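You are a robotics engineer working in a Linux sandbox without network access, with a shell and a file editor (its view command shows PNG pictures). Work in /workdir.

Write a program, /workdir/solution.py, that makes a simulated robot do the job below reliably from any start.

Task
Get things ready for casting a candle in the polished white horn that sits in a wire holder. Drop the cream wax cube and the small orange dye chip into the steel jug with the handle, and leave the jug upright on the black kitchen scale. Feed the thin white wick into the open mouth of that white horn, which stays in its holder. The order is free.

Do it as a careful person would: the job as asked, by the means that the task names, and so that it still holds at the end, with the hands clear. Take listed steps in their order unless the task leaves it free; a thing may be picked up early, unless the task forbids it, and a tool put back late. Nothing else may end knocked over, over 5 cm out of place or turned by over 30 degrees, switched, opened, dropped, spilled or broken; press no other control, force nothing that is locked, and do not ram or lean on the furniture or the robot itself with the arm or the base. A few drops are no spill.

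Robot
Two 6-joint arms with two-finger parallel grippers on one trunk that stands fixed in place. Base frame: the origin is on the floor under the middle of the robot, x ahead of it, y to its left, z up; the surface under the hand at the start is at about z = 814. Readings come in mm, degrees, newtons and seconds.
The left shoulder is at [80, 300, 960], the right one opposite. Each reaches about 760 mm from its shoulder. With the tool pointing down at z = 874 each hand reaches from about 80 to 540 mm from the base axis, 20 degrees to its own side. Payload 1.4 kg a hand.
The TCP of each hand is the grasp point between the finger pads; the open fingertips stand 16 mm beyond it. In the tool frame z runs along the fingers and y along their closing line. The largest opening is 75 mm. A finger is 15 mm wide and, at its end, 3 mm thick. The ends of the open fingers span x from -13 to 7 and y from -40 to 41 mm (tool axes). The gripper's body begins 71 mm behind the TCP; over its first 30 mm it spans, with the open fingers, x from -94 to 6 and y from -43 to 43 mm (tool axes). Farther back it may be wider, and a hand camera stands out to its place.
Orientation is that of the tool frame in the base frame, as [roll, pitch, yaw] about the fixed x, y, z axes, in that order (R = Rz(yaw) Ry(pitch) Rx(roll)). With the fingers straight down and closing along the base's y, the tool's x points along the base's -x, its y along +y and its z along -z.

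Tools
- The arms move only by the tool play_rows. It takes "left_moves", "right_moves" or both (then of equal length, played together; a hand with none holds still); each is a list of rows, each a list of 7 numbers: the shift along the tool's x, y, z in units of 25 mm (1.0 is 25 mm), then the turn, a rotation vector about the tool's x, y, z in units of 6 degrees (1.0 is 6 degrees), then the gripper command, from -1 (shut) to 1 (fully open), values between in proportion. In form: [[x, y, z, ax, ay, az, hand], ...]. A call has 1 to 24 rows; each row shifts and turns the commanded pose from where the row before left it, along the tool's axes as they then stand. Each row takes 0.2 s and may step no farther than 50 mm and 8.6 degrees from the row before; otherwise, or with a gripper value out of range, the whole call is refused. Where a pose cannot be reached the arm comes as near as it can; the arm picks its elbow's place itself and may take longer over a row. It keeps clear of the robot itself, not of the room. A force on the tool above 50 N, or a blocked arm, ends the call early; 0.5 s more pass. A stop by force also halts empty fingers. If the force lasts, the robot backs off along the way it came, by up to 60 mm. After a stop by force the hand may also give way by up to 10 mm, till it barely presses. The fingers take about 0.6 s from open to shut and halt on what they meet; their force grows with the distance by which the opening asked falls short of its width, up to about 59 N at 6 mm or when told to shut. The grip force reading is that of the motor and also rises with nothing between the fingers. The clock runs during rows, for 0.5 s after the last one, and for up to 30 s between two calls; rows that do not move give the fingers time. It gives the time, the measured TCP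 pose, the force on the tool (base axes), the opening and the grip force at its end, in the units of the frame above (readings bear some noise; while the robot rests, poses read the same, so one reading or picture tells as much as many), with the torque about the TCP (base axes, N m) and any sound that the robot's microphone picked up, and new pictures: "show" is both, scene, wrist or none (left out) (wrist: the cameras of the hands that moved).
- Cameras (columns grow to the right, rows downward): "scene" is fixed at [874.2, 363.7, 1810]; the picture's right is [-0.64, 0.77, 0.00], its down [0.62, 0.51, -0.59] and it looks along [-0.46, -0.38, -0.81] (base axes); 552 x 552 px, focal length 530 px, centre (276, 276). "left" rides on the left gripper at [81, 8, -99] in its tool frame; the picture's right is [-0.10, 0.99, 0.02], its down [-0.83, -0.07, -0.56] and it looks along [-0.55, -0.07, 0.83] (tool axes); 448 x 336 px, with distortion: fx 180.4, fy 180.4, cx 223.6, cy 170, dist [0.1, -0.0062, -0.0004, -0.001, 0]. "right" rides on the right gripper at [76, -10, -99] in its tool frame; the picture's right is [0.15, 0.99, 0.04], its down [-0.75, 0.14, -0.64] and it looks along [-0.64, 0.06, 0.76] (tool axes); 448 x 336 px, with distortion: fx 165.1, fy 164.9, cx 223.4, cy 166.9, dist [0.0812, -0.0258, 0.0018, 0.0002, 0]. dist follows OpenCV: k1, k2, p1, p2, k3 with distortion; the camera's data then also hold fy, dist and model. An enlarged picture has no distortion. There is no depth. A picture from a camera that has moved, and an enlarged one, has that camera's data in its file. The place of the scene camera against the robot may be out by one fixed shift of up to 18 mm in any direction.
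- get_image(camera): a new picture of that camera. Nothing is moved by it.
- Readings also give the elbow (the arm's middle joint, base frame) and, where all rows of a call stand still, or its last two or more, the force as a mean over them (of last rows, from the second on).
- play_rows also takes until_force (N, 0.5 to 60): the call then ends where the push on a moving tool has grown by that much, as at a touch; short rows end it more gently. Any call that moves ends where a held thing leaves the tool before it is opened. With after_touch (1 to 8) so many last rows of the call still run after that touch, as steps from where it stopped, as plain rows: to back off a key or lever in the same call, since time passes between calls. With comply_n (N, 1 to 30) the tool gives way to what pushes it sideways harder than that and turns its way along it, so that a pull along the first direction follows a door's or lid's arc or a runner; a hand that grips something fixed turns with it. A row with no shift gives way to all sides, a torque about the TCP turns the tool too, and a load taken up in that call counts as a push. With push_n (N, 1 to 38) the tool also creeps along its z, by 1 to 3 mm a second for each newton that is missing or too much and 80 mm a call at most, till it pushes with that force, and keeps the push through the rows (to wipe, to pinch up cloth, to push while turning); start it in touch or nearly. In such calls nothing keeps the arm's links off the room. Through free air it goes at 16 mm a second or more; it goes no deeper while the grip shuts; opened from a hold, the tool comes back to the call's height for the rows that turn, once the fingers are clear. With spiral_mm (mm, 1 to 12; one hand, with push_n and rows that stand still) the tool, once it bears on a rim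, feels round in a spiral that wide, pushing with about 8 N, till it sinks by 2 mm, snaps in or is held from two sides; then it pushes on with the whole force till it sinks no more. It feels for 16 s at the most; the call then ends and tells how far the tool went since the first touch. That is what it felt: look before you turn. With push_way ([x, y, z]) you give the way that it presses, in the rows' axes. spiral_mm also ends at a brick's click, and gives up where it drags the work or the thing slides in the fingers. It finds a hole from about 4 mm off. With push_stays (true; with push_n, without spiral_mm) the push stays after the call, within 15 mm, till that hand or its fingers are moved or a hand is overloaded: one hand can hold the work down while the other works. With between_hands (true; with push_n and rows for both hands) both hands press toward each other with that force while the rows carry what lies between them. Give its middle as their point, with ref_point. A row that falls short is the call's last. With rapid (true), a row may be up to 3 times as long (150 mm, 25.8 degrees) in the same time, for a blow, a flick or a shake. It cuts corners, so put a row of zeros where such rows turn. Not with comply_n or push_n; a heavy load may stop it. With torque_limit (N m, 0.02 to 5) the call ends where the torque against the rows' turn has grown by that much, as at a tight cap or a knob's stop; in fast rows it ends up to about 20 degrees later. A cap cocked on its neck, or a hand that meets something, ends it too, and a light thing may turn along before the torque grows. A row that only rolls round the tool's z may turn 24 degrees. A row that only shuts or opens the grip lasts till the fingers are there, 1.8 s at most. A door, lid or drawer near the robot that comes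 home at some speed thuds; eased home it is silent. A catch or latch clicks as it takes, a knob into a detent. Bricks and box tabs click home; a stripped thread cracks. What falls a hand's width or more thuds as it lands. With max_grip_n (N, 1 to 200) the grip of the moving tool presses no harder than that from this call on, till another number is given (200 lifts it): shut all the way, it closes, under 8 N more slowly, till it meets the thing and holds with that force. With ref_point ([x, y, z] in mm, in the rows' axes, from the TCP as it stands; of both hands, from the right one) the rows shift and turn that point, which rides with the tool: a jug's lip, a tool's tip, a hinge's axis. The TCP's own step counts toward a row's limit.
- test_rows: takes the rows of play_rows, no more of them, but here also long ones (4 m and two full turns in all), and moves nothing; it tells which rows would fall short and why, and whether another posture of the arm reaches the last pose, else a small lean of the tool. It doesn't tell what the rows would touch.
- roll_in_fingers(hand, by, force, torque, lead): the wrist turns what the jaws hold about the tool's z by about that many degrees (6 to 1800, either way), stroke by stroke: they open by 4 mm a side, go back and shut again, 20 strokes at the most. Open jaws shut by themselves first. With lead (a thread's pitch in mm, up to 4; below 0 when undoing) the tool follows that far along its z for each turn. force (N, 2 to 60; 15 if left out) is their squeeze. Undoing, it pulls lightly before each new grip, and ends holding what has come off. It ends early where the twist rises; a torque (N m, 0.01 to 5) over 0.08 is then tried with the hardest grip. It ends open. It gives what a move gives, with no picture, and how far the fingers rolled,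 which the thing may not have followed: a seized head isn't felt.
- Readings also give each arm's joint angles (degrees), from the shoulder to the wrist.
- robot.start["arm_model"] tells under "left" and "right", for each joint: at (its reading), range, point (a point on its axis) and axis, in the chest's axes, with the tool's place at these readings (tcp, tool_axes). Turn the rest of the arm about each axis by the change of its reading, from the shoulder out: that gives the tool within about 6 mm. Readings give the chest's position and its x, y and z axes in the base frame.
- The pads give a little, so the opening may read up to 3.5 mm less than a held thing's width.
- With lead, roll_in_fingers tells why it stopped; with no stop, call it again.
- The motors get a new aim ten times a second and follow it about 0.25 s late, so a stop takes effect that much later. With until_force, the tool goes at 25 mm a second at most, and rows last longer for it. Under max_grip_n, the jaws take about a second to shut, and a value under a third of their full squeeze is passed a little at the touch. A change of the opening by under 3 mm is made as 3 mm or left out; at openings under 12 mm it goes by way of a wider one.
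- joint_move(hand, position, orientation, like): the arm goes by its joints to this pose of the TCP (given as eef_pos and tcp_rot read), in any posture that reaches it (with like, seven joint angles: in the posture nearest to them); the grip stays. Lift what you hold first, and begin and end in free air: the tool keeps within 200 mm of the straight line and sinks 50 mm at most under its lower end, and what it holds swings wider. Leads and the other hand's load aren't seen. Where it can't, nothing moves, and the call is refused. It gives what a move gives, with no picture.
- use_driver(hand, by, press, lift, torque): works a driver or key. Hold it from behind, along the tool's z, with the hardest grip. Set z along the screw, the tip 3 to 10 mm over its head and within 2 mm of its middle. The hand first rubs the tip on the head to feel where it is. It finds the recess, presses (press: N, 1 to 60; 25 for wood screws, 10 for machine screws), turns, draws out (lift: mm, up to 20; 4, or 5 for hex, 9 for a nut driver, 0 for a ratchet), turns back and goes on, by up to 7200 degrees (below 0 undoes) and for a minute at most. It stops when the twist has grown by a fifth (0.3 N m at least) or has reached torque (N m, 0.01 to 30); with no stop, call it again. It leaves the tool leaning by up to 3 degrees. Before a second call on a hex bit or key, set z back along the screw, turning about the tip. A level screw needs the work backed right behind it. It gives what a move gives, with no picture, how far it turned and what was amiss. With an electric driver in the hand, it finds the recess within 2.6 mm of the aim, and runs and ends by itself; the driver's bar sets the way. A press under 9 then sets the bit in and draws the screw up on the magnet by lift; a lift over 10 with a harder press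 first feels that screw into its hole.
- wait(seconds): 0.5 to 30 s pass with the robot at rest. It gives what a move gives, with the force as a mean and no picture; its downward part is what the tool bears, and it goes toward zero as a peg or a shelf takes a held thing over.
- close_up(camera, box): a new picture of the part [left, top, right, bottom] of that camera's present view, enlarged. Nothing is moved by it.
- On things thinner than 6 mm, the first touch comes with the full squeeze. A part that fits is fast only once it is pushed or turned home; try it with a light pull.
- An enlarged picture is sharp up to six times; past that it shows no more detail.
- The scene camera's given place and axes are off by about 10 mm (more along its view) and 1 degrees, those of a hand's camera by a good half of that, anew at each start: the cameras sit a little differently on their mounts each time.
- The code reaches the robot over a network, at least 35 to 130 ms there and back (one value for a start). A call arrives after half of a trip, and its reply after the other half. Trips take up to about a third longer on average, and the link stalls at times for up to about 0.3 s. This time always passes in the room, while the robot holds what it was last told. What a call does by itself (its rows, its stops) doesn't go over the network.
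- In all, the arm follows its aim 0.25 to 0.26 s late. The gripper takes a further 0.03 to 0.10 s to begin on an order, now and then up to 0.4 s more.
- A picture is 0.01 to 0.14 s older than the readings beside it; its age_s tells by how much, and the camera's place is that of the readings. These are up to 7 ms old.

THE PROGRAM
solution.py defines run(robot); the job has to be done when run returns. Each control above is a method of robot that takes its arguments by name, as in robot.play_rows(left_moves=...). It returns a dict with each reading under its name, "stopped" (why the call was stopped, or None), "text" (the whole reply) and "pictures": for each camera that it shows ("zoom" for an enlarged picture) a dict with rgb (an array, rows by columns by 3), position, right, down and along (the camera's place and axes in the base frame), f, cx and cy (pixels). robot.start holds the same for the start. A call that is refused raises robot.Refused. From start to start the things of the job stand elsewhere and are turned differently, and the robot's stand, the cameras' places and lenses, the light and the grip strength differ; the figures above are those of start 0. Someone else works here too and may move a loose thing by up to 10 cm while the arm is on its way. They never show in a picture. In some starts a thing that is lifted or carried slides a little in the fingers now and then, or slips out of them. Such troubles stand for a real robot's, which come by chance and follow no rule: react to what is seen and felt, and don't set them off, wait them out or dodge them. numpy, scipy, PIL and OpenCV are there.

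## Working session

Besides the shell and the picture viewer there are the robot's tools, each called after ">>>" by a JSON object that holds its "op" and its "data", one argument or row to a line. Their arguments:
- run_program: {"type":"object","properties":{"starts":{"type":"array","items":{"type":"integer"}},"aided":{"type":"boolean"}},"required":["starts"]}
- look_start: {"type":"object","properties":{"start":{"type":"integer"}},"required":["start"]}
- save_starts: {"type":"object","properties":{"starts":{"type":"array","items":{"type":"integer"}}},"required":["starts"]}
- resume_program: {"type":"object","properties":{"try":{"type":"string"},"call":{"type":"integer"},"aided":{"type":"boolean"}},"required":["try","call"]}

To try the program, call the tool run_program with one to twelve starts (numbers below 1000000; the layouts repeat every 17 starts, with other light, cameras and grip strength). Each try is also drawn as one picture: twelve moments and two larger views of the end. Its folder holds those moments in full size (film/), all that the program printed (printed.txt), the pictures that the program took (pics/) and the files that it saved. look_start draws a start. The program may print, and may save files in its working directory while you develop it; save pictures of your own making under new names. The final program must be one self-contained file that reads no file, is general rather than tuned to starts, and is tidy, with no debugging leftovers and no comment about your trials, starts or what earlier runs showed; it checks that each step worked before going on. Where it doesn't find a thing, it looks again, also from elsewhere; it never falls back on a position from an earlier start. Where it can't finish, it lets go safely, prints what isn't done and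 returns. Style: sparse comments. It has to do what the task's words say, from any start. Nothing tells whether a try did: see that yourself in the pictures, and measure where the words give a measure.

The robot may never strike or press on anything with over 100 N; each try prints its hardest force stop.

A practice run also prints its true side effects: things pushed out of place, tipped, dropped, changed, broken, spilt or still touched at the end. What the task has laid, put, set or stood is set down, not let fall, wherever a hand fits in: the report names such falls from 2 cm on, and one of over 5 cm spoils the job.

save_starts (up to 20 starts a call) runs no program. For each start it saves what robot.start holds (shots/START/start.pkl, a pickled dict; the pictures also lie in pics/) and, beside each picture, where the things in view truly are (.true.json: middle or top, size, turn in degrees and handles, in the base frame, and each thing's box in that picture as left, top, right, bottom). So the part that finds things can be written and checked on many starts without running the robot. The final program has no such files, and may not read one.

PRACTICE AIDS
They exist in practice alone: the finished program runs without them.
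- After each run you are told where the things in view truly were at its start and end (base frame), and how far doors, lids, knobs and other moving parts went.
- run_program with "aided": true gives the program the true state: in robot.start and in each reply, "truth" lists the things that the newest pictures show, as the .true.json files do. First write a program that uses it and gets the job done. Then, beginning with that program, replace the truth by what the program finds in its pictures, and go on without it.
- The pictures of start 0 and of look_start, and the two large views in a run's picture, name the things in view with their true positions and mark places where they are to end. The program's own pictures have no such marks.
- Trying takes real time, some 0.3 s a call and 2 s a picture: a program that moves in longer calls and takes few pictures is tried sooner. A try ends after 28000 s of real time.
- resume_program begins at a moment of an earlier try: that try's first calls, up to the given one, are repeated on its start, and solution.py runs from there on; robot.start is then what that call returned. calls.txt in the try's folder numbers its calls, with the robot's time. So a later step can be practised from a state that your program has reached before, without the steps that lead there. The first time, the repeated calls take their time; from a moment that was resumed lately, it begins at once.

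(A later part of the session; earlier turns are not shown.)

```bash
cd /workdir && ls -la . src dev && wc -l src/*.py && cat src/a_kin.py src/b_view.py
```

```text
.:
total 60
drwxr-xr-x  8 agent agent  4096 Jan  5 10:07 .
drwxr-xr-x 22 root  root   4096 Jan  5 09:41 ..
drwxr-xr-x  2 agent agent  4096 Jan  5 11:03 dev
drwxr-xr-x  2 agent agent  4096 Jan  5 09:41 pics
drwxr-xr-x 23 agent agent  4096 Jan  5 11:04 runs
drwxr-xr-x 22 agent agent  4096 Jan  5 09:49 shots
-rw-r--r--  1 agent agent 24302 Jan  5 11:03 solution.py
drwxr-xr-x  2 agent agent  4096 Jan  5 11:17 src
drwxr-xr-x  3 agent agent  4096 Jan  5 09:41 start0

dev:
total 19472
drwxr-xr-x 2 agent agent    4096 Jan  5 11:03 .
drwxr-xr-x 8 agent agent    4096 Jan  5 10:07 ..
-rw-r--r-- 1 agent agent   11817 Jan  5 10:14 aided1.py
-rw-r--r-- 1 agent agent   22119 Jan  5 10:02 ba_003_start0.pkl
-rw-r--r-- 1 agent agent   22119 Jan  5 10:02 ba_003_start5.pkl
-rw-r--r-- 1 agent agent   22119 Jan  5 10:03 ba_003_start9.pkl
-rw-r--r-- 1 agent agent    3089 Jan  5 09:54 collect1.py
-rw-r--r-- 1 agent agent    1197 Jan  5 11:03 fric.py
-rw-r--r-- 1 agent agent    1567 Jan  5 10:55 lib.py
-rw-r--r-- 1 agent agent 3883156 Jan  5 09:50 m0.png
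-rw-r--r-- 1 agent agent 3513875 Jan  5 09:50 m1.png
-rw-r--r-- 1 agent agent 3843579 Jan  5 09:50 m2.png
-rw-r--r-- 1 agent agent 3922804 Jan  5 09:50 m3.png
-rw-r--r-- 1 agent agent 3939582 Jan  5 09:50 m4.png
-rw-r--r-- 1 agent agent     774 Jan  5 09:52 mont.py
-rwxr-xr-x 1 agent agent     234 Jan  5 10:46 par.sh
-rw-r--r-- 1 agent agent     766 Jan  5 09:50 summ.py
-rw-r--r-- 1 agent agent    1146 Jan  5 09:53 t1.py
-rw-r--r-- 1 agent agent    1136 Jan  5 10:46 t10.py
-rw-r--r-- 1 agent agent    1358 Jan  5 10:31 t11.py
-rw-r--r-- 1 agent agent    1093 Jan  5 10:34 t12.py
-rw-r--r-- 1 agent agent     320 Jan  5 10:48 t13.py
-rw-r--r-- 1 agent agent    1018 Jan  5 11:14 t14.py
-rw-r--r-- 1 agent agent    1071 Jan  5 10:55 t15.py
-rw-r--r-- 1 agent agent     642 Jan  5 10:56 t16.py
-rw-r--r-- 1 agent agent    1495 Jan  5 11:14 t17.py
-rw-r--r-- 1 agent agent     468 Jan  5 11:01 t18.py
-rw-r--r-- 1 agent agent     476 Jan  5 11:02 t19.py
-rw-r--r-- 1 agent agent     411 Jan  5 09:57 t2.py
-rw-r--r-- 1 agent agent    1807 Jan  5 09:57 t3.py
-rw-r--r-- 1 agent agent    1105 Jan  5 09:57 t4.py
-rw-r--r-- 1 agent agent     891 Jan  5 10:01 t5.py
-rw-r--r-- 1 agent agent    4789 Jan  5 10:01 t6.py
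-rw-r--r-- 1 agent agent     881 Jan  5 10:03 t7.py
-rw-r--r-- 1 agent agent    5055 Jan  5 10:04 t8.py
-rw-r--r-- 1 agent agent    3122 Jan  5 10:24 t9.py
-rw-r--r-- 1 agent agent     665 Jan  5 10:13 tags.py
-rw-r--r-- 1 agent agent  614714 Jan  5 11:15 v.png

src:
total 84
drwxr-xr-x 2 agent agent  4096 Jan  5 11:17 .
drwxr-xr-x 8 agent agent  4096 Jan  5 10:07 ..
-rw-r--r-- 1 agent agent  3912 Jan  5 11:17 a_kin.py
-rw-r--r-- 1 agent agent  7580 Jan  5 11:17 b_view.py
-rw-r--r-- 1 agent agent 14439 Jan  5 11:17 c_calib.py
-rw-r--r-- 1 agent agent 16244 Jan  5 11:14 d_find.py
-rw-r--r-- 1 agent agent  6479 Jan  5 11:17 e_room.py
-rw-r--r-- 1 agent agent  7858 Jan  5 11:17 f_rig.py
-rw-r--r-- 1 agent agent 12772 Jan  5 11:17 g_plan.py
  131 src/a_kin.py
  175 src/b_view.py
  301 src/c_calib.py
  319 src/d_find.py
  129 src/e_room.py
  166 src/f_rig.py
  223 src/g_plan.py
 1444 total
from types import SimpleNamespace as Thing

import cv2
import numpy as np
from scipy import ndimage
from scipy.spatial.transform import Rotation

HANDS = ("left", "right")
SIDE = {"left": 1.0, "right": -1.0}
OTHER = {"left": "right", "right": "left"}
UP = np.array([0.0, 0.0, 1.0])
WORK_LOW, WORK_HIGH = (220.0, -680.0), (920.0, 680.0)


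class Trouble(Exception):
    """A step did not work."""


class Slipped(Trouble):
    """What was held has left the fingers."""


# ---------------------------------------------------------------- geometry

def turn(axis, degrees):
    c, s = np.cos(np.radians(degrees)), np.sin(np.radians(degrees))
    i, j = (axis + 1) % 3, (axis + 2) % 3
    R = np.eye(3)
    R[i, i], R[i, j], R[j, i], R[j, j] = c, -s, s, c
    return R


def frame(R, p):
    T = np.eye(4)
    T[:3, :3], T[:3, 3] = R, p
    return T


def inverse(T):
    return frame(T[:3, :3].T, -T[:3, :3].T @ T[:3, 3])


def apply(T, points):
    return np.asarray(points, float) @ T[:3, :3].T + T[:3, 3]


def from_twist(v):
    """Frame from a shift (mm) and a rotation vector (degrees)."""
    return frame(cv2.Rodrigues(np.radians(np.asarray(v[3:], float)))[0], v[:3])


def to_twist(T):
    return np.r_[T[:3, 3], Rotation.from_matrix(T[:3, :3]).as_rotvec(degrees=True)]


def shifted(T, by):
    return frame(T[:3, :3], T[:3, 3] + by)


def norm(v):
    return np.linalg.norm(v, axis=-1)


def unit(v):
    return v / np.maximum(norm(v), 1e-9)[..., None]


def wrap(degrees, period=360.0):
    return (degrees + period / 2) % period - period / 2


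def heading(v):
    return float(np.degrees(np.arctan2(v[1], v[0])))


def level(degrees):
    a = np.radians(degrees)
    return np.stack([np.cos(a), np.sin(a), np.zeros_like(a)], -1)


def tool_axes(yaw, tilt, lean=0.0):
    """Fingers down, swung up by tilt toward the heading yaw; lean tips the closing line."""
    return turn(2, yaw) @ turn(0, lean) @ turn(1, 180.0 - tilt)


# ---------------------------------------------------------------- the arms

UPPER_ARM, FOREARM, FOREARM_BEND, WRIST = 264.0, 252.3, 13.76, 74.0
WRIST_TO_TCP = np.array([44.0, 0.0, 166.3])
JOINT_LOW = np.array([-140.0, -85.0, 16.0, -86.0, -85.0, -116.0])
JOINT_HIGH = np.array([140.0, 115.0, 172.0, 86.0, 85.0, 116.0])


def arm_root(hand):
    return np.array([60.0, 300.0 * SIDE[hand], 960.0])


def arm_chain(hand, q):
    """Shoulder, elbow and both wrist points, and the tool's frame."""
    R = turn(2, q[0])
    shoulder = arm_root(hand) + 20.0 * R[:, 0]
    elbow = shoulder + UPPER_ARM * (R @ turn(1, q[1]))[:, 2]
    wrist = elbow + FOREARM * (R @ turn(1, q[1] + q[2] - FOREARM_BEND))[:, 2]
    R = R @ turn(1, q[1] + q[2] + q[3])
    knuckle = wrist + WRIST * R[:, 2]
    R = R @ turn(0, q[4]) @ turn(2, q[5])
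    return np.array([shoulder, elbow, wrist, knuckle]), frame(R, knuckle + R @ WRIST_TO_TCP)


def forward(hand, q):
    return arm_chain(hand, q)[1]


def solve_arm(hand, T, margin=0.0):
    """Joint angles that give the tool's frame T, or None."""
    knuckle = T[:3, 3] - T[:3, :3] @ WRIST_TO_TCP - arm_root(hand)
    swing = heading(knuckle)
    M = turn(2, -swing) @ T[:3, :3]
    pitch = np.degrees(np.arctan2(M[0, 2], M[2, 2])) % 360.0
    side = np.degrees(np.arcsin(np.clip(-M[1, 2], -1, 1)))
    roll = np.degrees(np.arctan2(M[1, 0], M[1, 1]))
    out = np.hypot(*knuckle[:2]) - 20.0 - WRIST * np.sin(np.radians(pitch))
    up = knuckle[2] - WRIST * np.cos(np.radians(pitch))
    c = (out ** 2 + up ** 2 - UPPER_ARM ** 2 - FOREARM ** 2) / (2 * UPPER_ARM * FOREARM)
    if abs(c) > 1:
        return None
    bend = np.arccos(c)
    lift = np.degrees(np.arctan2(out, up) - np.arctan2(FOREARM * np.sin(bend), UPPER_ARM + FOREARM * c))
    elbow = np.degrees(bend) + FOREARM_BEND
    q = np.array([swing, lift, elbow, pitch - lift - elbow, side, roll])
    return q if np.all(q >= JOINT_LOW + margin) and np.all(q <= JOINT_HIGH - margin) else None


def pose_of(reply, hand):
    R = Rotation.from_euler("xyz", reply[hand + "_tcp_rot"], degrees=True).as_matrix()
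    return frame(R, reply[hand + "_eef_pos"])


def joints_of(reply, hand):
    a, s = reply[hand + "_joint angles"], SIDE[hand]
    q = solve_arm(hand, pose_of(reply, hand), -20.0)
    return np.array([-s * a[0], a[1], a[3], a[4], -s * (a[5] - 90.0), -s * a[6]]) if q is None else q


# Sections of one finger in the tool's axes: z, thickness, lowest x.
FINGER = np.array([[12.5, 1.6, -7.0], [4.5, 3.3, -13.0], [-3.5, 4.7, -19.5], [-11.5, 6.0, -24.0],
                   [-21.5, 9.7, -31.0], [-45.5, 19.9, -48.0], [-55.5, 23.1, -62.0], [-71.0, 23.5, -82.0]])
FINGER_FACE, FINGER_TIP, WIDEST = 7.5, 16.0, 75.0


def gripper_hulls(opening):
    hulls = []
    for s in (1, -1):
        rings = [[(x, s * (opening / 2 + y), z) for x in (FINGER_FACE, back) for y in (0, thick)]
                 for z, thick, back in FINGER]
        hulls += [np.array(a + b) for a, b in zip(rings, rings[1:])]
    wide = max(opening / 2 + 26, 42)
    hulls.append(np.array([(x, y, z) for x in (FINGER_FACE, -94) for y in (-wide, wide) for z in (-64, -125)]))
    return hulls


# ---------------------------------------------------------------- pictures

class View:
    """A picture freed of distortion; T is the camera's frame in the room."""

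    def __init__(self, picture, camera, reply, enlarged=False):
        self.rgb = np.ascontiguousarray(picture["rgb"], np.uint8)
        self.size = np.array(self.rgb.shape[1::-1])
        self.f = float(picture["f"])
        self.c = np.array([picture["cx"], picture["cy"]], float) - 0.5
        self.K = np.array([[self.f, 0, self.c[0]], [0, self.f, self.c[1]], [0, 0, 1]])
        self.inside = np.ones(self.rgb.shape[:2], np.uint8)
        if picture.get("dist") is not None and np.any(picture["dist"]):
            raw = self.K.copy()
            raw[1, 1] = picture.get("fy") or self.f
            where = cv2.initUndistortRectifyMap(raw, np.array(picture["dist"], float), None, self.K,
                                                self.rgb.shape[1::-1], cv2.CV_32FC1)
            self.rgb = cv2.remap(self.rgb, *where, cv2.INTER_CUBIC, borderMode=cv2.BORDER_REPLICATE)
            self.inside = cv2.remap(self.inside, *where, cv2.INTER_NEAREST)
        axes = np.array([picture["right"], picture["down"], picture["along"]], float).T
        self.T = self.given = frame(Rotation.from_matrix(axes).as_matrix(), picture["position"])
        self.camera, self.enlarged = camera, enlarged
        self.joints = {h: joints_of(reply, h) for h in HANDS}
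        self.opening = {h: reply[h + "_opening"] for h in HANDS}
        self.free = self.inside.copy()

    @property
    def eye(self):
        return self.T[:3, 3]

    @property
    def tone(self):
        return np.log(cv2.cvtColor(self.rgb, cv2.COLOR_RGB2GRAY).astype(np.float32) + 25.0)

    def against_wood(self, mix=None):
        """Log colour relative to the table's, or a mix of its three channels."""
        colour = np.log((self.rgb + np.float32(12)) / (self.wood_colour + 12).astype(np.float32))
        return colour if mix is None else colour @ np.float32(mix)

    def lens(self, local):
        return local[..., :2] / np.maximum(local[..., 2:], 1.0) * self.f + self.c

    def project(self, points):
        return self.lens((np.asarray(points, float) - self.eye) @ self.T[:3, :3])

    def rays(self, uv):
        uv = (np.asarray(uv, float) - self.c) / self.f
        return unit(np.concatenate([uv, np.ones_like(uv[..., :1])], -1)) @ self.T[:3, :3].T

    def on_plane(self, uv, z):
        d = self.rays(uv)
        return self.eye + d * ((z - self.eye[2]) / np.minimum(d[..., 2], -1e-3))[..., None]

    def pixel_mm(self, points):
        return np.maximum((np.asarray(points) - self.eye) @ self.T[:3, 2], 1.0) / self.f

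    def sees(self, points):
        return sample(self.free, self.project(points), cv2.INTER_NEAREST) > 0

    def hide(self, local, margin):
        local = local[local[:, 2] > 10]
        if len(local) > 2:
            hull = cv2.convexHull(np.clip(self.lens(local), -9000, 9000).round().astype(np.int32))
            cv2.fillConvexPoly(self.free, hull, 0)
            cv2.polylines(self.free, [hull], True, 0, int(2 * margin * self.f) + 1)


def sample(image, uv, how=cv2.INTER_LINEAR):
    flat = np.clip(uv, -30000, 30000).reshape(-1, 2).astype(np.float32)
    n = len(flat)
    grid = np.concatenate([flat, np.zeros((256 - n % 256, 2), np.float32)]).reshape(-1, 256, 2)
    out = cv2.remap(image, grid, None, how)
    return out.reshape((-1,) + image.shape[2:])[:n].reshape(uv.shape[:-1] + image.shape[2:])


def blur(image, sigma):
    return cv2.GaussianBlur(image, (0, 0), sigma)


def disc(radius):
    n = 2 * max(int(round(radius)), 1) + 1
    return cv2.getStructuringElement(cv2.MORPH_ELLIPSE, (n, n))


class Grid:
    """A level raster: rows run along x, columns along y."""

    def __init__(self, low, high, step):
        self.low, self.step = np.array(low[:2], float), step
        self.xy = np.stack(np.meshgrid(np.arange(low[0], high[0], step), np.arange(low[1], high[1], step),
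                                       indexing="ij"), -1).astype(float)
        self.shape = self.xy.shape[:2]

    def points(self, z):
        return np.dstack([self.xy, np.full(self.shape, z)])

    def place(self, col_row, z):
        xy = self.low + self.step * np.asarray(col_row, float)[..., ::-1]
        return np.concatenate([xy, np.full(xy.shape[:-1] + (1,), z)], -1)

    def cell(self, points):
        return ((np.asarray(points)[..., :2] - self.low) / self.step)[..., ::-1]

    def lay(self, view, image, z, slope=0.25):
        """The image as it would lie on the plane at z, and where that is seen."""
        plane = np.array([[0, self.step, 0], [self.step, 0, 0], np.r_[self.low, z] - view.eye]).T
        warp = (view.K @ view.T[:3, :3].T @ plane, self.shape[::-1])
        seen = cv2.warpPerspective(view.free, *warp, flags=cv2.WARP_INVERSE_MAP | cv2.INTER_NEAREST) > 0
        x, y, drop = self.xy[:, :1, 0] - view.eye[0], self.xy[:1, :, 1] - view.eye[1], view.eye[2] - z
        seen &= x * view.T[0, 2] > drop * view.T[2, 2] - y * view.T[1, 2]
        seen &= x * x < (max(drop, 0) / slope) ** 2 - y * y
        return cv2.warpPerspective(image, *warp, flags=cv2.WARP_INVERSE_MAP | cv2.INTER_LINEAR,
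                                   borderMode=cv2.BORDER_REPLICATE), seen


def slopes(image, sigma, floor):
    """Gradient with its size evened out, so that faint and strong edges count alike."""
    smooth = blur(image, sigma)
    g = np.dstack([cv2.Sobel(smooth, -1, 1, 0), cv2.Sobel(smooth, -1, 0, 1)]) / 8
    return g / np.sqrt(blur((g * g).sum(2), 3 * sigma) + floor ** 2)[..., None]


def lattice(*axes):
    return np.stack(np.meshgrid(*axes, indexing="ij"), -1).reshape(-1, len(axes))


def span(half, step):
    n = int(round(half / step))
    return np.arange(-n, n + 1) * float(step)


def across(v):
    return unit(np.stack([-v[..., 1], v[..., 0]], -1))


def like_wood(rgb, wood):
    """Where a picture has the table's colour, in light, sheen or soft shade."""
    c = blur(rgb.astype(np.float32), 0.8)
    grey, tint = c.mean(2), wood - wood.mean()
    c -= grey[..., None]
    share = c @ (tint / (tint @ tint)).astype(np.float32)
    off = np.sqrt(np.maximum((c * c).sum(2) / (tint @ tint) - share ** 2, 0))
    light = grey / wood.mean()
    return ((share > 0.42 * np.clip(light, 0.6, 1.15)) & (share < 1.7) & (off < 0.1 + 0.3 * share)
            & (light > 0.5) & (light < 1.75))
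```

```bash
cd /workdir && cat src/c_calib.py
```

```text
# ---------------------------------------------------------------- where the cameras and fingers really are

def joint_axes(hand, q):
    points, T = arm_chain(hand, q)
    R = turn(2, q[0])
    axes = np.array([UP, R[:, 1], R[:, 1], R[:, 1], (R @ turn(1, q[1:4].sum()))[:, 0], T[:3, 2]])
    return axes, np.vstack([arm_root(hand), points, points[3]]), T


def droop(hand, q):
    """Degrees by which the wrist bends under the gripper's weight."""
    axes, pivots, T = joint_axes(hand, q)
    lever = np.cross(pivots[4] + 70 * T[:3, 2] - pivots, -UP)
    return (axes * lever).sum(1) * np.array([0, 0.0002, 0.0001, 0.0014, 0.0010, 0])


def finger_outline(opening):
    """Points on the fingers' outline, each with a neighbour that has the finger on its left."""
    z = np.r_[np.arange(10.5, -12, -2.0), np.arange(-12, -55, -3.0)]
    points, nexts = [], []
    for s in (1, -1):
        def outer(z):
            return np.c_[z * 0 + FINGER_FACE, s * (opening / 2 + np.interp(-z, -FINGER[:, 0], FINGER[:, 1])), z]

        def inner(z):
            return np.c_[np.interp(-z, -FINGER[:, 0], FINGER[:, 2]), z * 0 + s * opening / 2, z]

        tip = np.tile([FINGER_FACE, s * (opening / 2 + 0.7), FINGER[0, 0]], (8, 1))
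        points += [outer(z), inner(z[2:-4]), tip]
        nexts += [outer(z + 0.5 * s), inner(z[2:-4] - 0.5 * s), tip - [0, 1, 0]]
    return np.vstack(points), np.vstack(nexts)


def mount_shift(views, mount):
    """How far a hand's camera sits from its given place, by the outline of the open fingers."""
    points, nexts = finger_outline(views[0].opening[views[0].camera])
    edges = np.mean([slopes(v.tone, 0.9, 0.02) for v in views], 0)

    def project(p):
        return views[0].lens(apply(inverse(mount), p))

    normal, shift = across(project(nexts) - project(points)), np.zeros(3)
    for half, step, image in ((18, 2, blur(edges, 1.5)), (2.4, 0.6, edges), (0.6, 0.15, edges)):
        tries = shift + lattice(*[span(half, step)] * 3)
        fit = (sample(image, project(points - tries[:, None]), cv2.INTER_CUBIC) * normal).sum((1, 2))
        shift = tries[fit.argmax()]
    return shift


class Stance:
    """The pictures that one camera took from one place."""

    def __init__(self, view, slot):
        self.camera, self.slot, self.views = view.camera, slot, []
        self.q = view.joints.get(view.camera)
        self.T = view.given
        self.sheet = None


class Sheet:
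    """The pattern of the table top from one stance, as seen from above."""

    def __init__(self, stance, grid, z, half):
        self.grid, self.z, self.half, self.T = grid, z, half, stance.T
        self.image = np.zeros(grid.shape, np.float32)
        self.blur = np.full(grid.shape, np.inf, np.float32)
        wood = np.zeros(grid.shape, np.float32)
        for view in sorted(stance.views, key=lambda v: v.f):
            tone, seen = grid.lay(view, np.dstack([view.tone, view.wood.astype(np.float32)]), z, 0.38)
            self.image[seen] = np.clip(blur(tone[..., 0], 1.0) - blur(tone[..., 0], 4.0), -0.2, 0.2)[seen]
            self.blur[seen] = max(170.0 / view.f, 0.4)
            wood[seen] = tone[..., 1][seen]
        box = (2 * half + 1,) * 2
        self.usable = cv2.erode(np.isfinite(self.blur).astype(np.uint8), np.ones(box), borderValue=0) > 0
        self.usable &= cv2.blur(wood, box) > 0.55
        corner = cv2.cornerMinEigenVal(self.image, half + 1) * self.usable
        peaks = (corner == cv2.dilate(corner, disc(0.6 * half))) & (corner > 6e-6)
        self.corners = np.argwhere(peaks)[np.argsort(-corner[peaks])][:350]

    def rays(self, cells):
        return unit(apply(inverse(self.T), self.grid.place(cells, self.z)))

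    def match(self, other, reach):
        h, found = self.half, []
        for r, c in self.corners[other.usable[tuple(self.corners.T)]][:130]:
            r0, c0 = max(r - reach, h), max(c - reach, h)
            fit = cv2.matchTemplate(other.image[r0 - h:r + h + reach + 1, c0 - h:c + h + reach + 1],
                                    self.image[r - h:r + h + 1, c - h:c + h + 1], cv2.TM_CCOEFF_NORMED)
            _, best, _, (j, i) = cv2.minMaxLoc(fit)
            s = fit[i - 1:i + 2, j - 1:j + 2]
            if best < 0.68 or s.shape != (3, 3) or not other.usable[r0 + i, c0 + j]:
                continue
            mixed = (s[0, 2] + s[2, 0] - s[0, 0] - s[2, 2]) / 4
            curve = np.array([[2 * best - s[1, 0] - s[1, 2], mixed], [mixed, 2 * best - s[0, 1] - s[2, 1]]])
            if np.linalg.eigvalsh(curve)[0] < 0.015:
                continue
            d = np.linalg.solve(curve, [s[1, 2] - s[1, 0], s[2, 1] - s[0, 1]]) / 2
            if abs(d).max() < 1.2:
                found.append([c, r, c0 + j + d[0], r0 + i + d[1], self.blur[r, c], other.blur[r, c]])
        return np.array(found).reshape(-1, 6)


def plane_terms(eye, points):
    """How points on the table move with the camera and the table's height, and their spread."""
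    d = points - eye
    P = np.zeros((len(d), 2, 3))
    P[:, 0, 0] = P[:, 1, 1] = 1
    P[:, :, 2] = -d[:, :2] / d[:, 2:]
    slope = np.concatenate([P, np.radians(np.cross(d[:, None], P)), -P[:, :, 2:]], 2)
    return slope, P @ P.transpose(0, 2, 1) * (d * d).sum(1)[:, None, None]


class Calibration:
    """Joint offsets, camera mounts and the table's height, from the table's pattern in all pictures."""

    BLOCK = {"scene": 1, "left": 7, "right": 22}

    def __init__(self, start):
        arm = [1.2] * 3 + [0.45] * 3 + [0.7, 0.7, 0.8, 3.5, 2.5, 3] + [20.0] * 3
        self.spread = np.r_[40.0, [10.0] * 3, [0.9] * 3, arm, arm]
        self.first = {h: joints_of(start, h) for h in HANDS}
        self.x = np.zeros(len(self.spread))
        self.guess = min(start[h + "_eef_pos"][2] for h in HANDS) - 75.0
        self.stances, self.ties, self.wood = [], [], {}
        self.given_mount = {h: inverse(pose_of(start, h)) @ View(start["pictures"][h], h, start).given for h in HANDS}
        self.mount = dict(self.given_mount)
        self.grid = Grid(WORK_LOW, WORK_HIGH, 1.5)

    @property
    def table(self):
        return self.guess + self.x[0]

    def offsets(self, hand, q):
        b = self.BLOCK[hand]
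        return self.x[b + 6:b + 12] + droop(hand, q)

    def root_shift(self, hand):
        b = self.BLOCK[hand]
        return self.x[b + 12:b + 15]

    def tool(self, hand, q):
        """The tool's true frame at the joint readings q."""
        return shifted(forward(hand, q + self.offsets(hand, q)), self.root_shift(hand))

    def joints(self, hand, T, margin=0.0):
        """The joint readings at which the tool truly is at T, or None."""
        q = solve_arm(hand, shifted(T, -self.root_shift(hand)), -20.0)
        if q is None:
            return None
        q = q - self.offsets(hand, q)
        return q if np.all(q >= JOINT_LOW + margin) and np.all(q <= JOINT_HIGH - margin) else None

    def camera_on_tool(self, hand):
        b = self.BLOCK[hand]
        return from_twist(self.x[b:b + 6]) @ self.mount[hand]

    def add(self, view):
        if view.camera in HANDS:
            q = solve_arm(view.camera, view.given @ inverse(self.given_mount[view.camera]), -20.0)
            view.joints[view.camera] = view.joints[view.camera] if q is None else q
        last = next((s for s in self.stances[::-1] if s.camera == view.camera), None)
        if last is None or (last.q is not None and abs(last.q - view.joints[view.camera]).max() > 0.5):
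            last = Stance(view, len(self.x))
            self.stances.append(last)
            self.x, self.spread = np.r_[self.x, np.zeros(6)], np.r_[self.spread, 0.14, 0.07, 0.08, 0.1, 0.2, 0.15]
        last.views.append(view)
        view.stance = last
        self.place(last)
        self.mask(view)

    def hide_robot(self, view):
        view.free = view.inside.copy()
        for hand in HANDS:
            if hand == view.camera:
                for hull in gripper_hulls(view.opening[hand]):
                    view.hide(apply(inverse(self.camera_on_tool(hand)), hull), 0.012)
                continue
            chain, tool = arm_chain(hand, view.joints[hand] + self.offsets(hand, view.joints[hand]))
            ball = 42 * unit(lattice(*[(-1.0, 0.0, 1.0)] * 3))
            hulls = [np.vstack([a + ball, b + ball]) for a, b in zip(chain, [*chain[1:], apply(tool, [-44, 0, -110])])]
            hulls += [apply(tool, h) for h in gripper_hulls(view.opening[hand]) + [ball / 2 + [88, 0, -110]]]
            for hull in hulls:
                view.hide(apply(inverse(view.T), hull + self.root_shift(hand)), 0.004)

    def mask(self, view):
        self.hide_robot(view)
        spots = Grid((430, -600), (850, 600), 12).points(self.table)
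        colours = sample(view.rgb, view.project(spots[view.sees(spots)]), cv2.INTER_NEAREST).astype(float)
        kind = (view.camera, view.enlarged)
        if len(colours) > 400 or (kind not in self.wood and len(colours)):
            red = (colours[:, 0] - colours[:, 1:].mean(1)) / (colours[:, 0] + 20.0)
            least = np.percentile(red, 85)
            if least > 0.12 or kind not in self.wood:
                self.wood[kind] = np.median(colours[red >= min(0.65 * least, least)], 0)
        view.wood_colour = self.wood.get(kind, next(iter(self.wood.values()), np.array([120.0, 85.0, 70.0])))
        view.wood = like_wood(view.rgb, view.wood_colour)

    def place(self, stance):
        """Sets a stance's frame and notes how that follows the unknowns."""
        b = self.BLOCK[stance.camera]
        if stance.q is None:
            pivot = stance.T = stance.views[0].given @ from_twist(self.x[b:b + 6])
        else:
            q = stance.q + self.offsets(stance.camera, stance.q) + self.x[stance.slot:stance.slot + 6]
            axes, pivots, pivot = joint_axes(stance.camera, q)
            stance.T = pivot @ self.camera_on_tool(stance.camera)
        R, eye = pivot[:3, :3], stance.T[:3, 3]
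        stance.columns = np.r_[0, b:b + 6]
        slope = np.block([[R, np.radians(np.cross(R.T, eye - pivot[:3, 3])).T], [0 * R, R]])
        if stance.q is not None:
            by_joint = np.vstack([np.radians(np.cross(axes, eye - pivots)).T, axes.T])
            slope = np.hstack([slope, by_joint, np.eye(6, 3), by_joint])
            stance.columns = np.r_[0, b:b + 15, stance.slot:stance.slot + 6]
            stance.T = shifted(stance.T, self.root_shift(stance.camera))
        stance.slope = np.zeros((7, len(stance.columns)))
        stance.slope[:6, 1:], stance.slope[6, 0] = slope, 1
        for view in stance.views:
            view.T = stance.T @ inverse(stance.views[0].given) @ view.given

    def tie(self, a, b, reach):
        m = a.sheet.match(b.sheet, reach)
        if len(m) >= 5 and reach > 8:
            _, kept = cv2.estimateAffine2D(m[:, :2].copy(), m[:, 2:4].copy(), ransacReprojThreshold=2.5)
            m = m[:0] if kept is None else m[kept.ravel() > 0]
        if len(m) >= 5:
            self.ties.append((a, b, a.sheet.rays(m[:, :2]), b.sheet.rays(m[:, 2:4]), m[:, 4:, None, None] ** 2))

    def adjust(self, noises):
        support = 0.0
        for noise in noises:
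            H = np.diag(self.spread ** -2.0)
            for hand in HANDS:
                axes, pivots, T = joint_axes(hand, self.first[hand])
                J = np.vstack([np.radians(np.cross(axes, T[:3, 3] - pivots)), np.eye(3)]) / 3.5
                b = self.BLOCK[hand] + 6
                H[b:b + 9, b:b + 9] += J @ J.T
            g, support = H @ self.x, 0.0
            for a, b, rays_a, rays_b, blurs in self.ties:
                hits = []
                for s, rays in ((a, rays_a), (b, rays_b)):
                    d = rays @ s.T[:3, :3].T
                    hits.append(s.T[:3, 3] + d * (self.table - s.T[2, 3]) / np.minimum(d[:, 2:], -0.05))
                (Ja, Ca), (Jb, Cb) = (plane_terms(s.T[:3, 3], np.mean(hits, 0)) for s in (a, b))
                W = np.linalg.inv((Ca * blurs[:, 0] + Cb * blurs[:, 1]) * (noise / 1000) ** 2)
                r = (hits[0] - hits[1])[:, :2]
                trust = (1 + np.einsum("ni,nij,nj->n", r, W, r) / 3) ** -2
                support += trust.sum()
                J = np.concatenate([Ja @ a.slope, -Jb @ b.slope], 2)
                JW = J.transpose(0, 2, 1) @ (W * 0.3 * trust[:, None, None])
                columns = np.r_[a.columns, b.columns]
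                np.add.at(H, np.ix_(columns, columns), np.tensordot(JW, J, ((0, 2), (0, 1))))
                np.add.at(g, columns, np.einsum("nij,nj->i", JW, r))
            self.x = self.x - np.linalg.solve(H, g)
            for stance in self.stances:
                self.place(stance)
        return support

    def tie_all(self, grid, half, reach):
        self.ties = []
        for k, stance in enumerate(self.stances):
            stance.sheet = Sheet(stance, grid, self.table, half)
            for earlier in self.stances[:k]:
                self.tie(stance, earlier, reach)

    def restart(self, x):
        self.x = x
        for stance in self.stances:
            self.place(stance)

    def solve(self):
        views = [v for s in self.stances for v in s.views]
        for hand in HANDS:
            whole = [v for v in views if v.camera == hand and not v.enlarged]
            self.mount[hand] = shifted(self.mount[hand], mount_shift(whole, self.mount[hand]))
        self.restart(self.x)
        for view in views:
            self.mask(view)
        self.tie_all(Grid(WORK_LOW, WORK_HIGH, 3.5), 10, 30)
        tries = []
        for height in (-50, -25, 0, 25, 50):
            self.restart(np.r_[height, np.zeros(len(self.x) - 1)])
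            tries.append((self.adjust((60, 40, 25, 15, 10, 7, 5, 4, 4)), self.x))
        self.restart(max(tries, key=lambda t: t[0])[1])
        self.tie_all(Grid(WORK_LOW, WORK_HIGH, 2.5), 10, 8)
        self.adjust((12, 8, 6, 4, 3, 3))
        for view in views:
            self.mask(view)
        self.tie_all(self.grid, 11, 4)
        return self.adjust((3, 2, 1.5, 1.5, 1.2, 1.2, 1.2, 1.2))

    def register(self, view):
        """Ties a later picture to the earlier ones."""
        stance = view.stance
        stance.sheet = Sheet(stance, self.grid, self.table, 11)
        self.ties = [t for t in self.ties if t[0] is not stance]
        others = [s for s in self.stances if s.sheet and s is not stance]
        for other in others[:11] + others[11:][-3:]:
            self.tie(stance, other, 7)
        self.adjust((10, 5, 2.5, 1.5, 1.2, 1.2))
```

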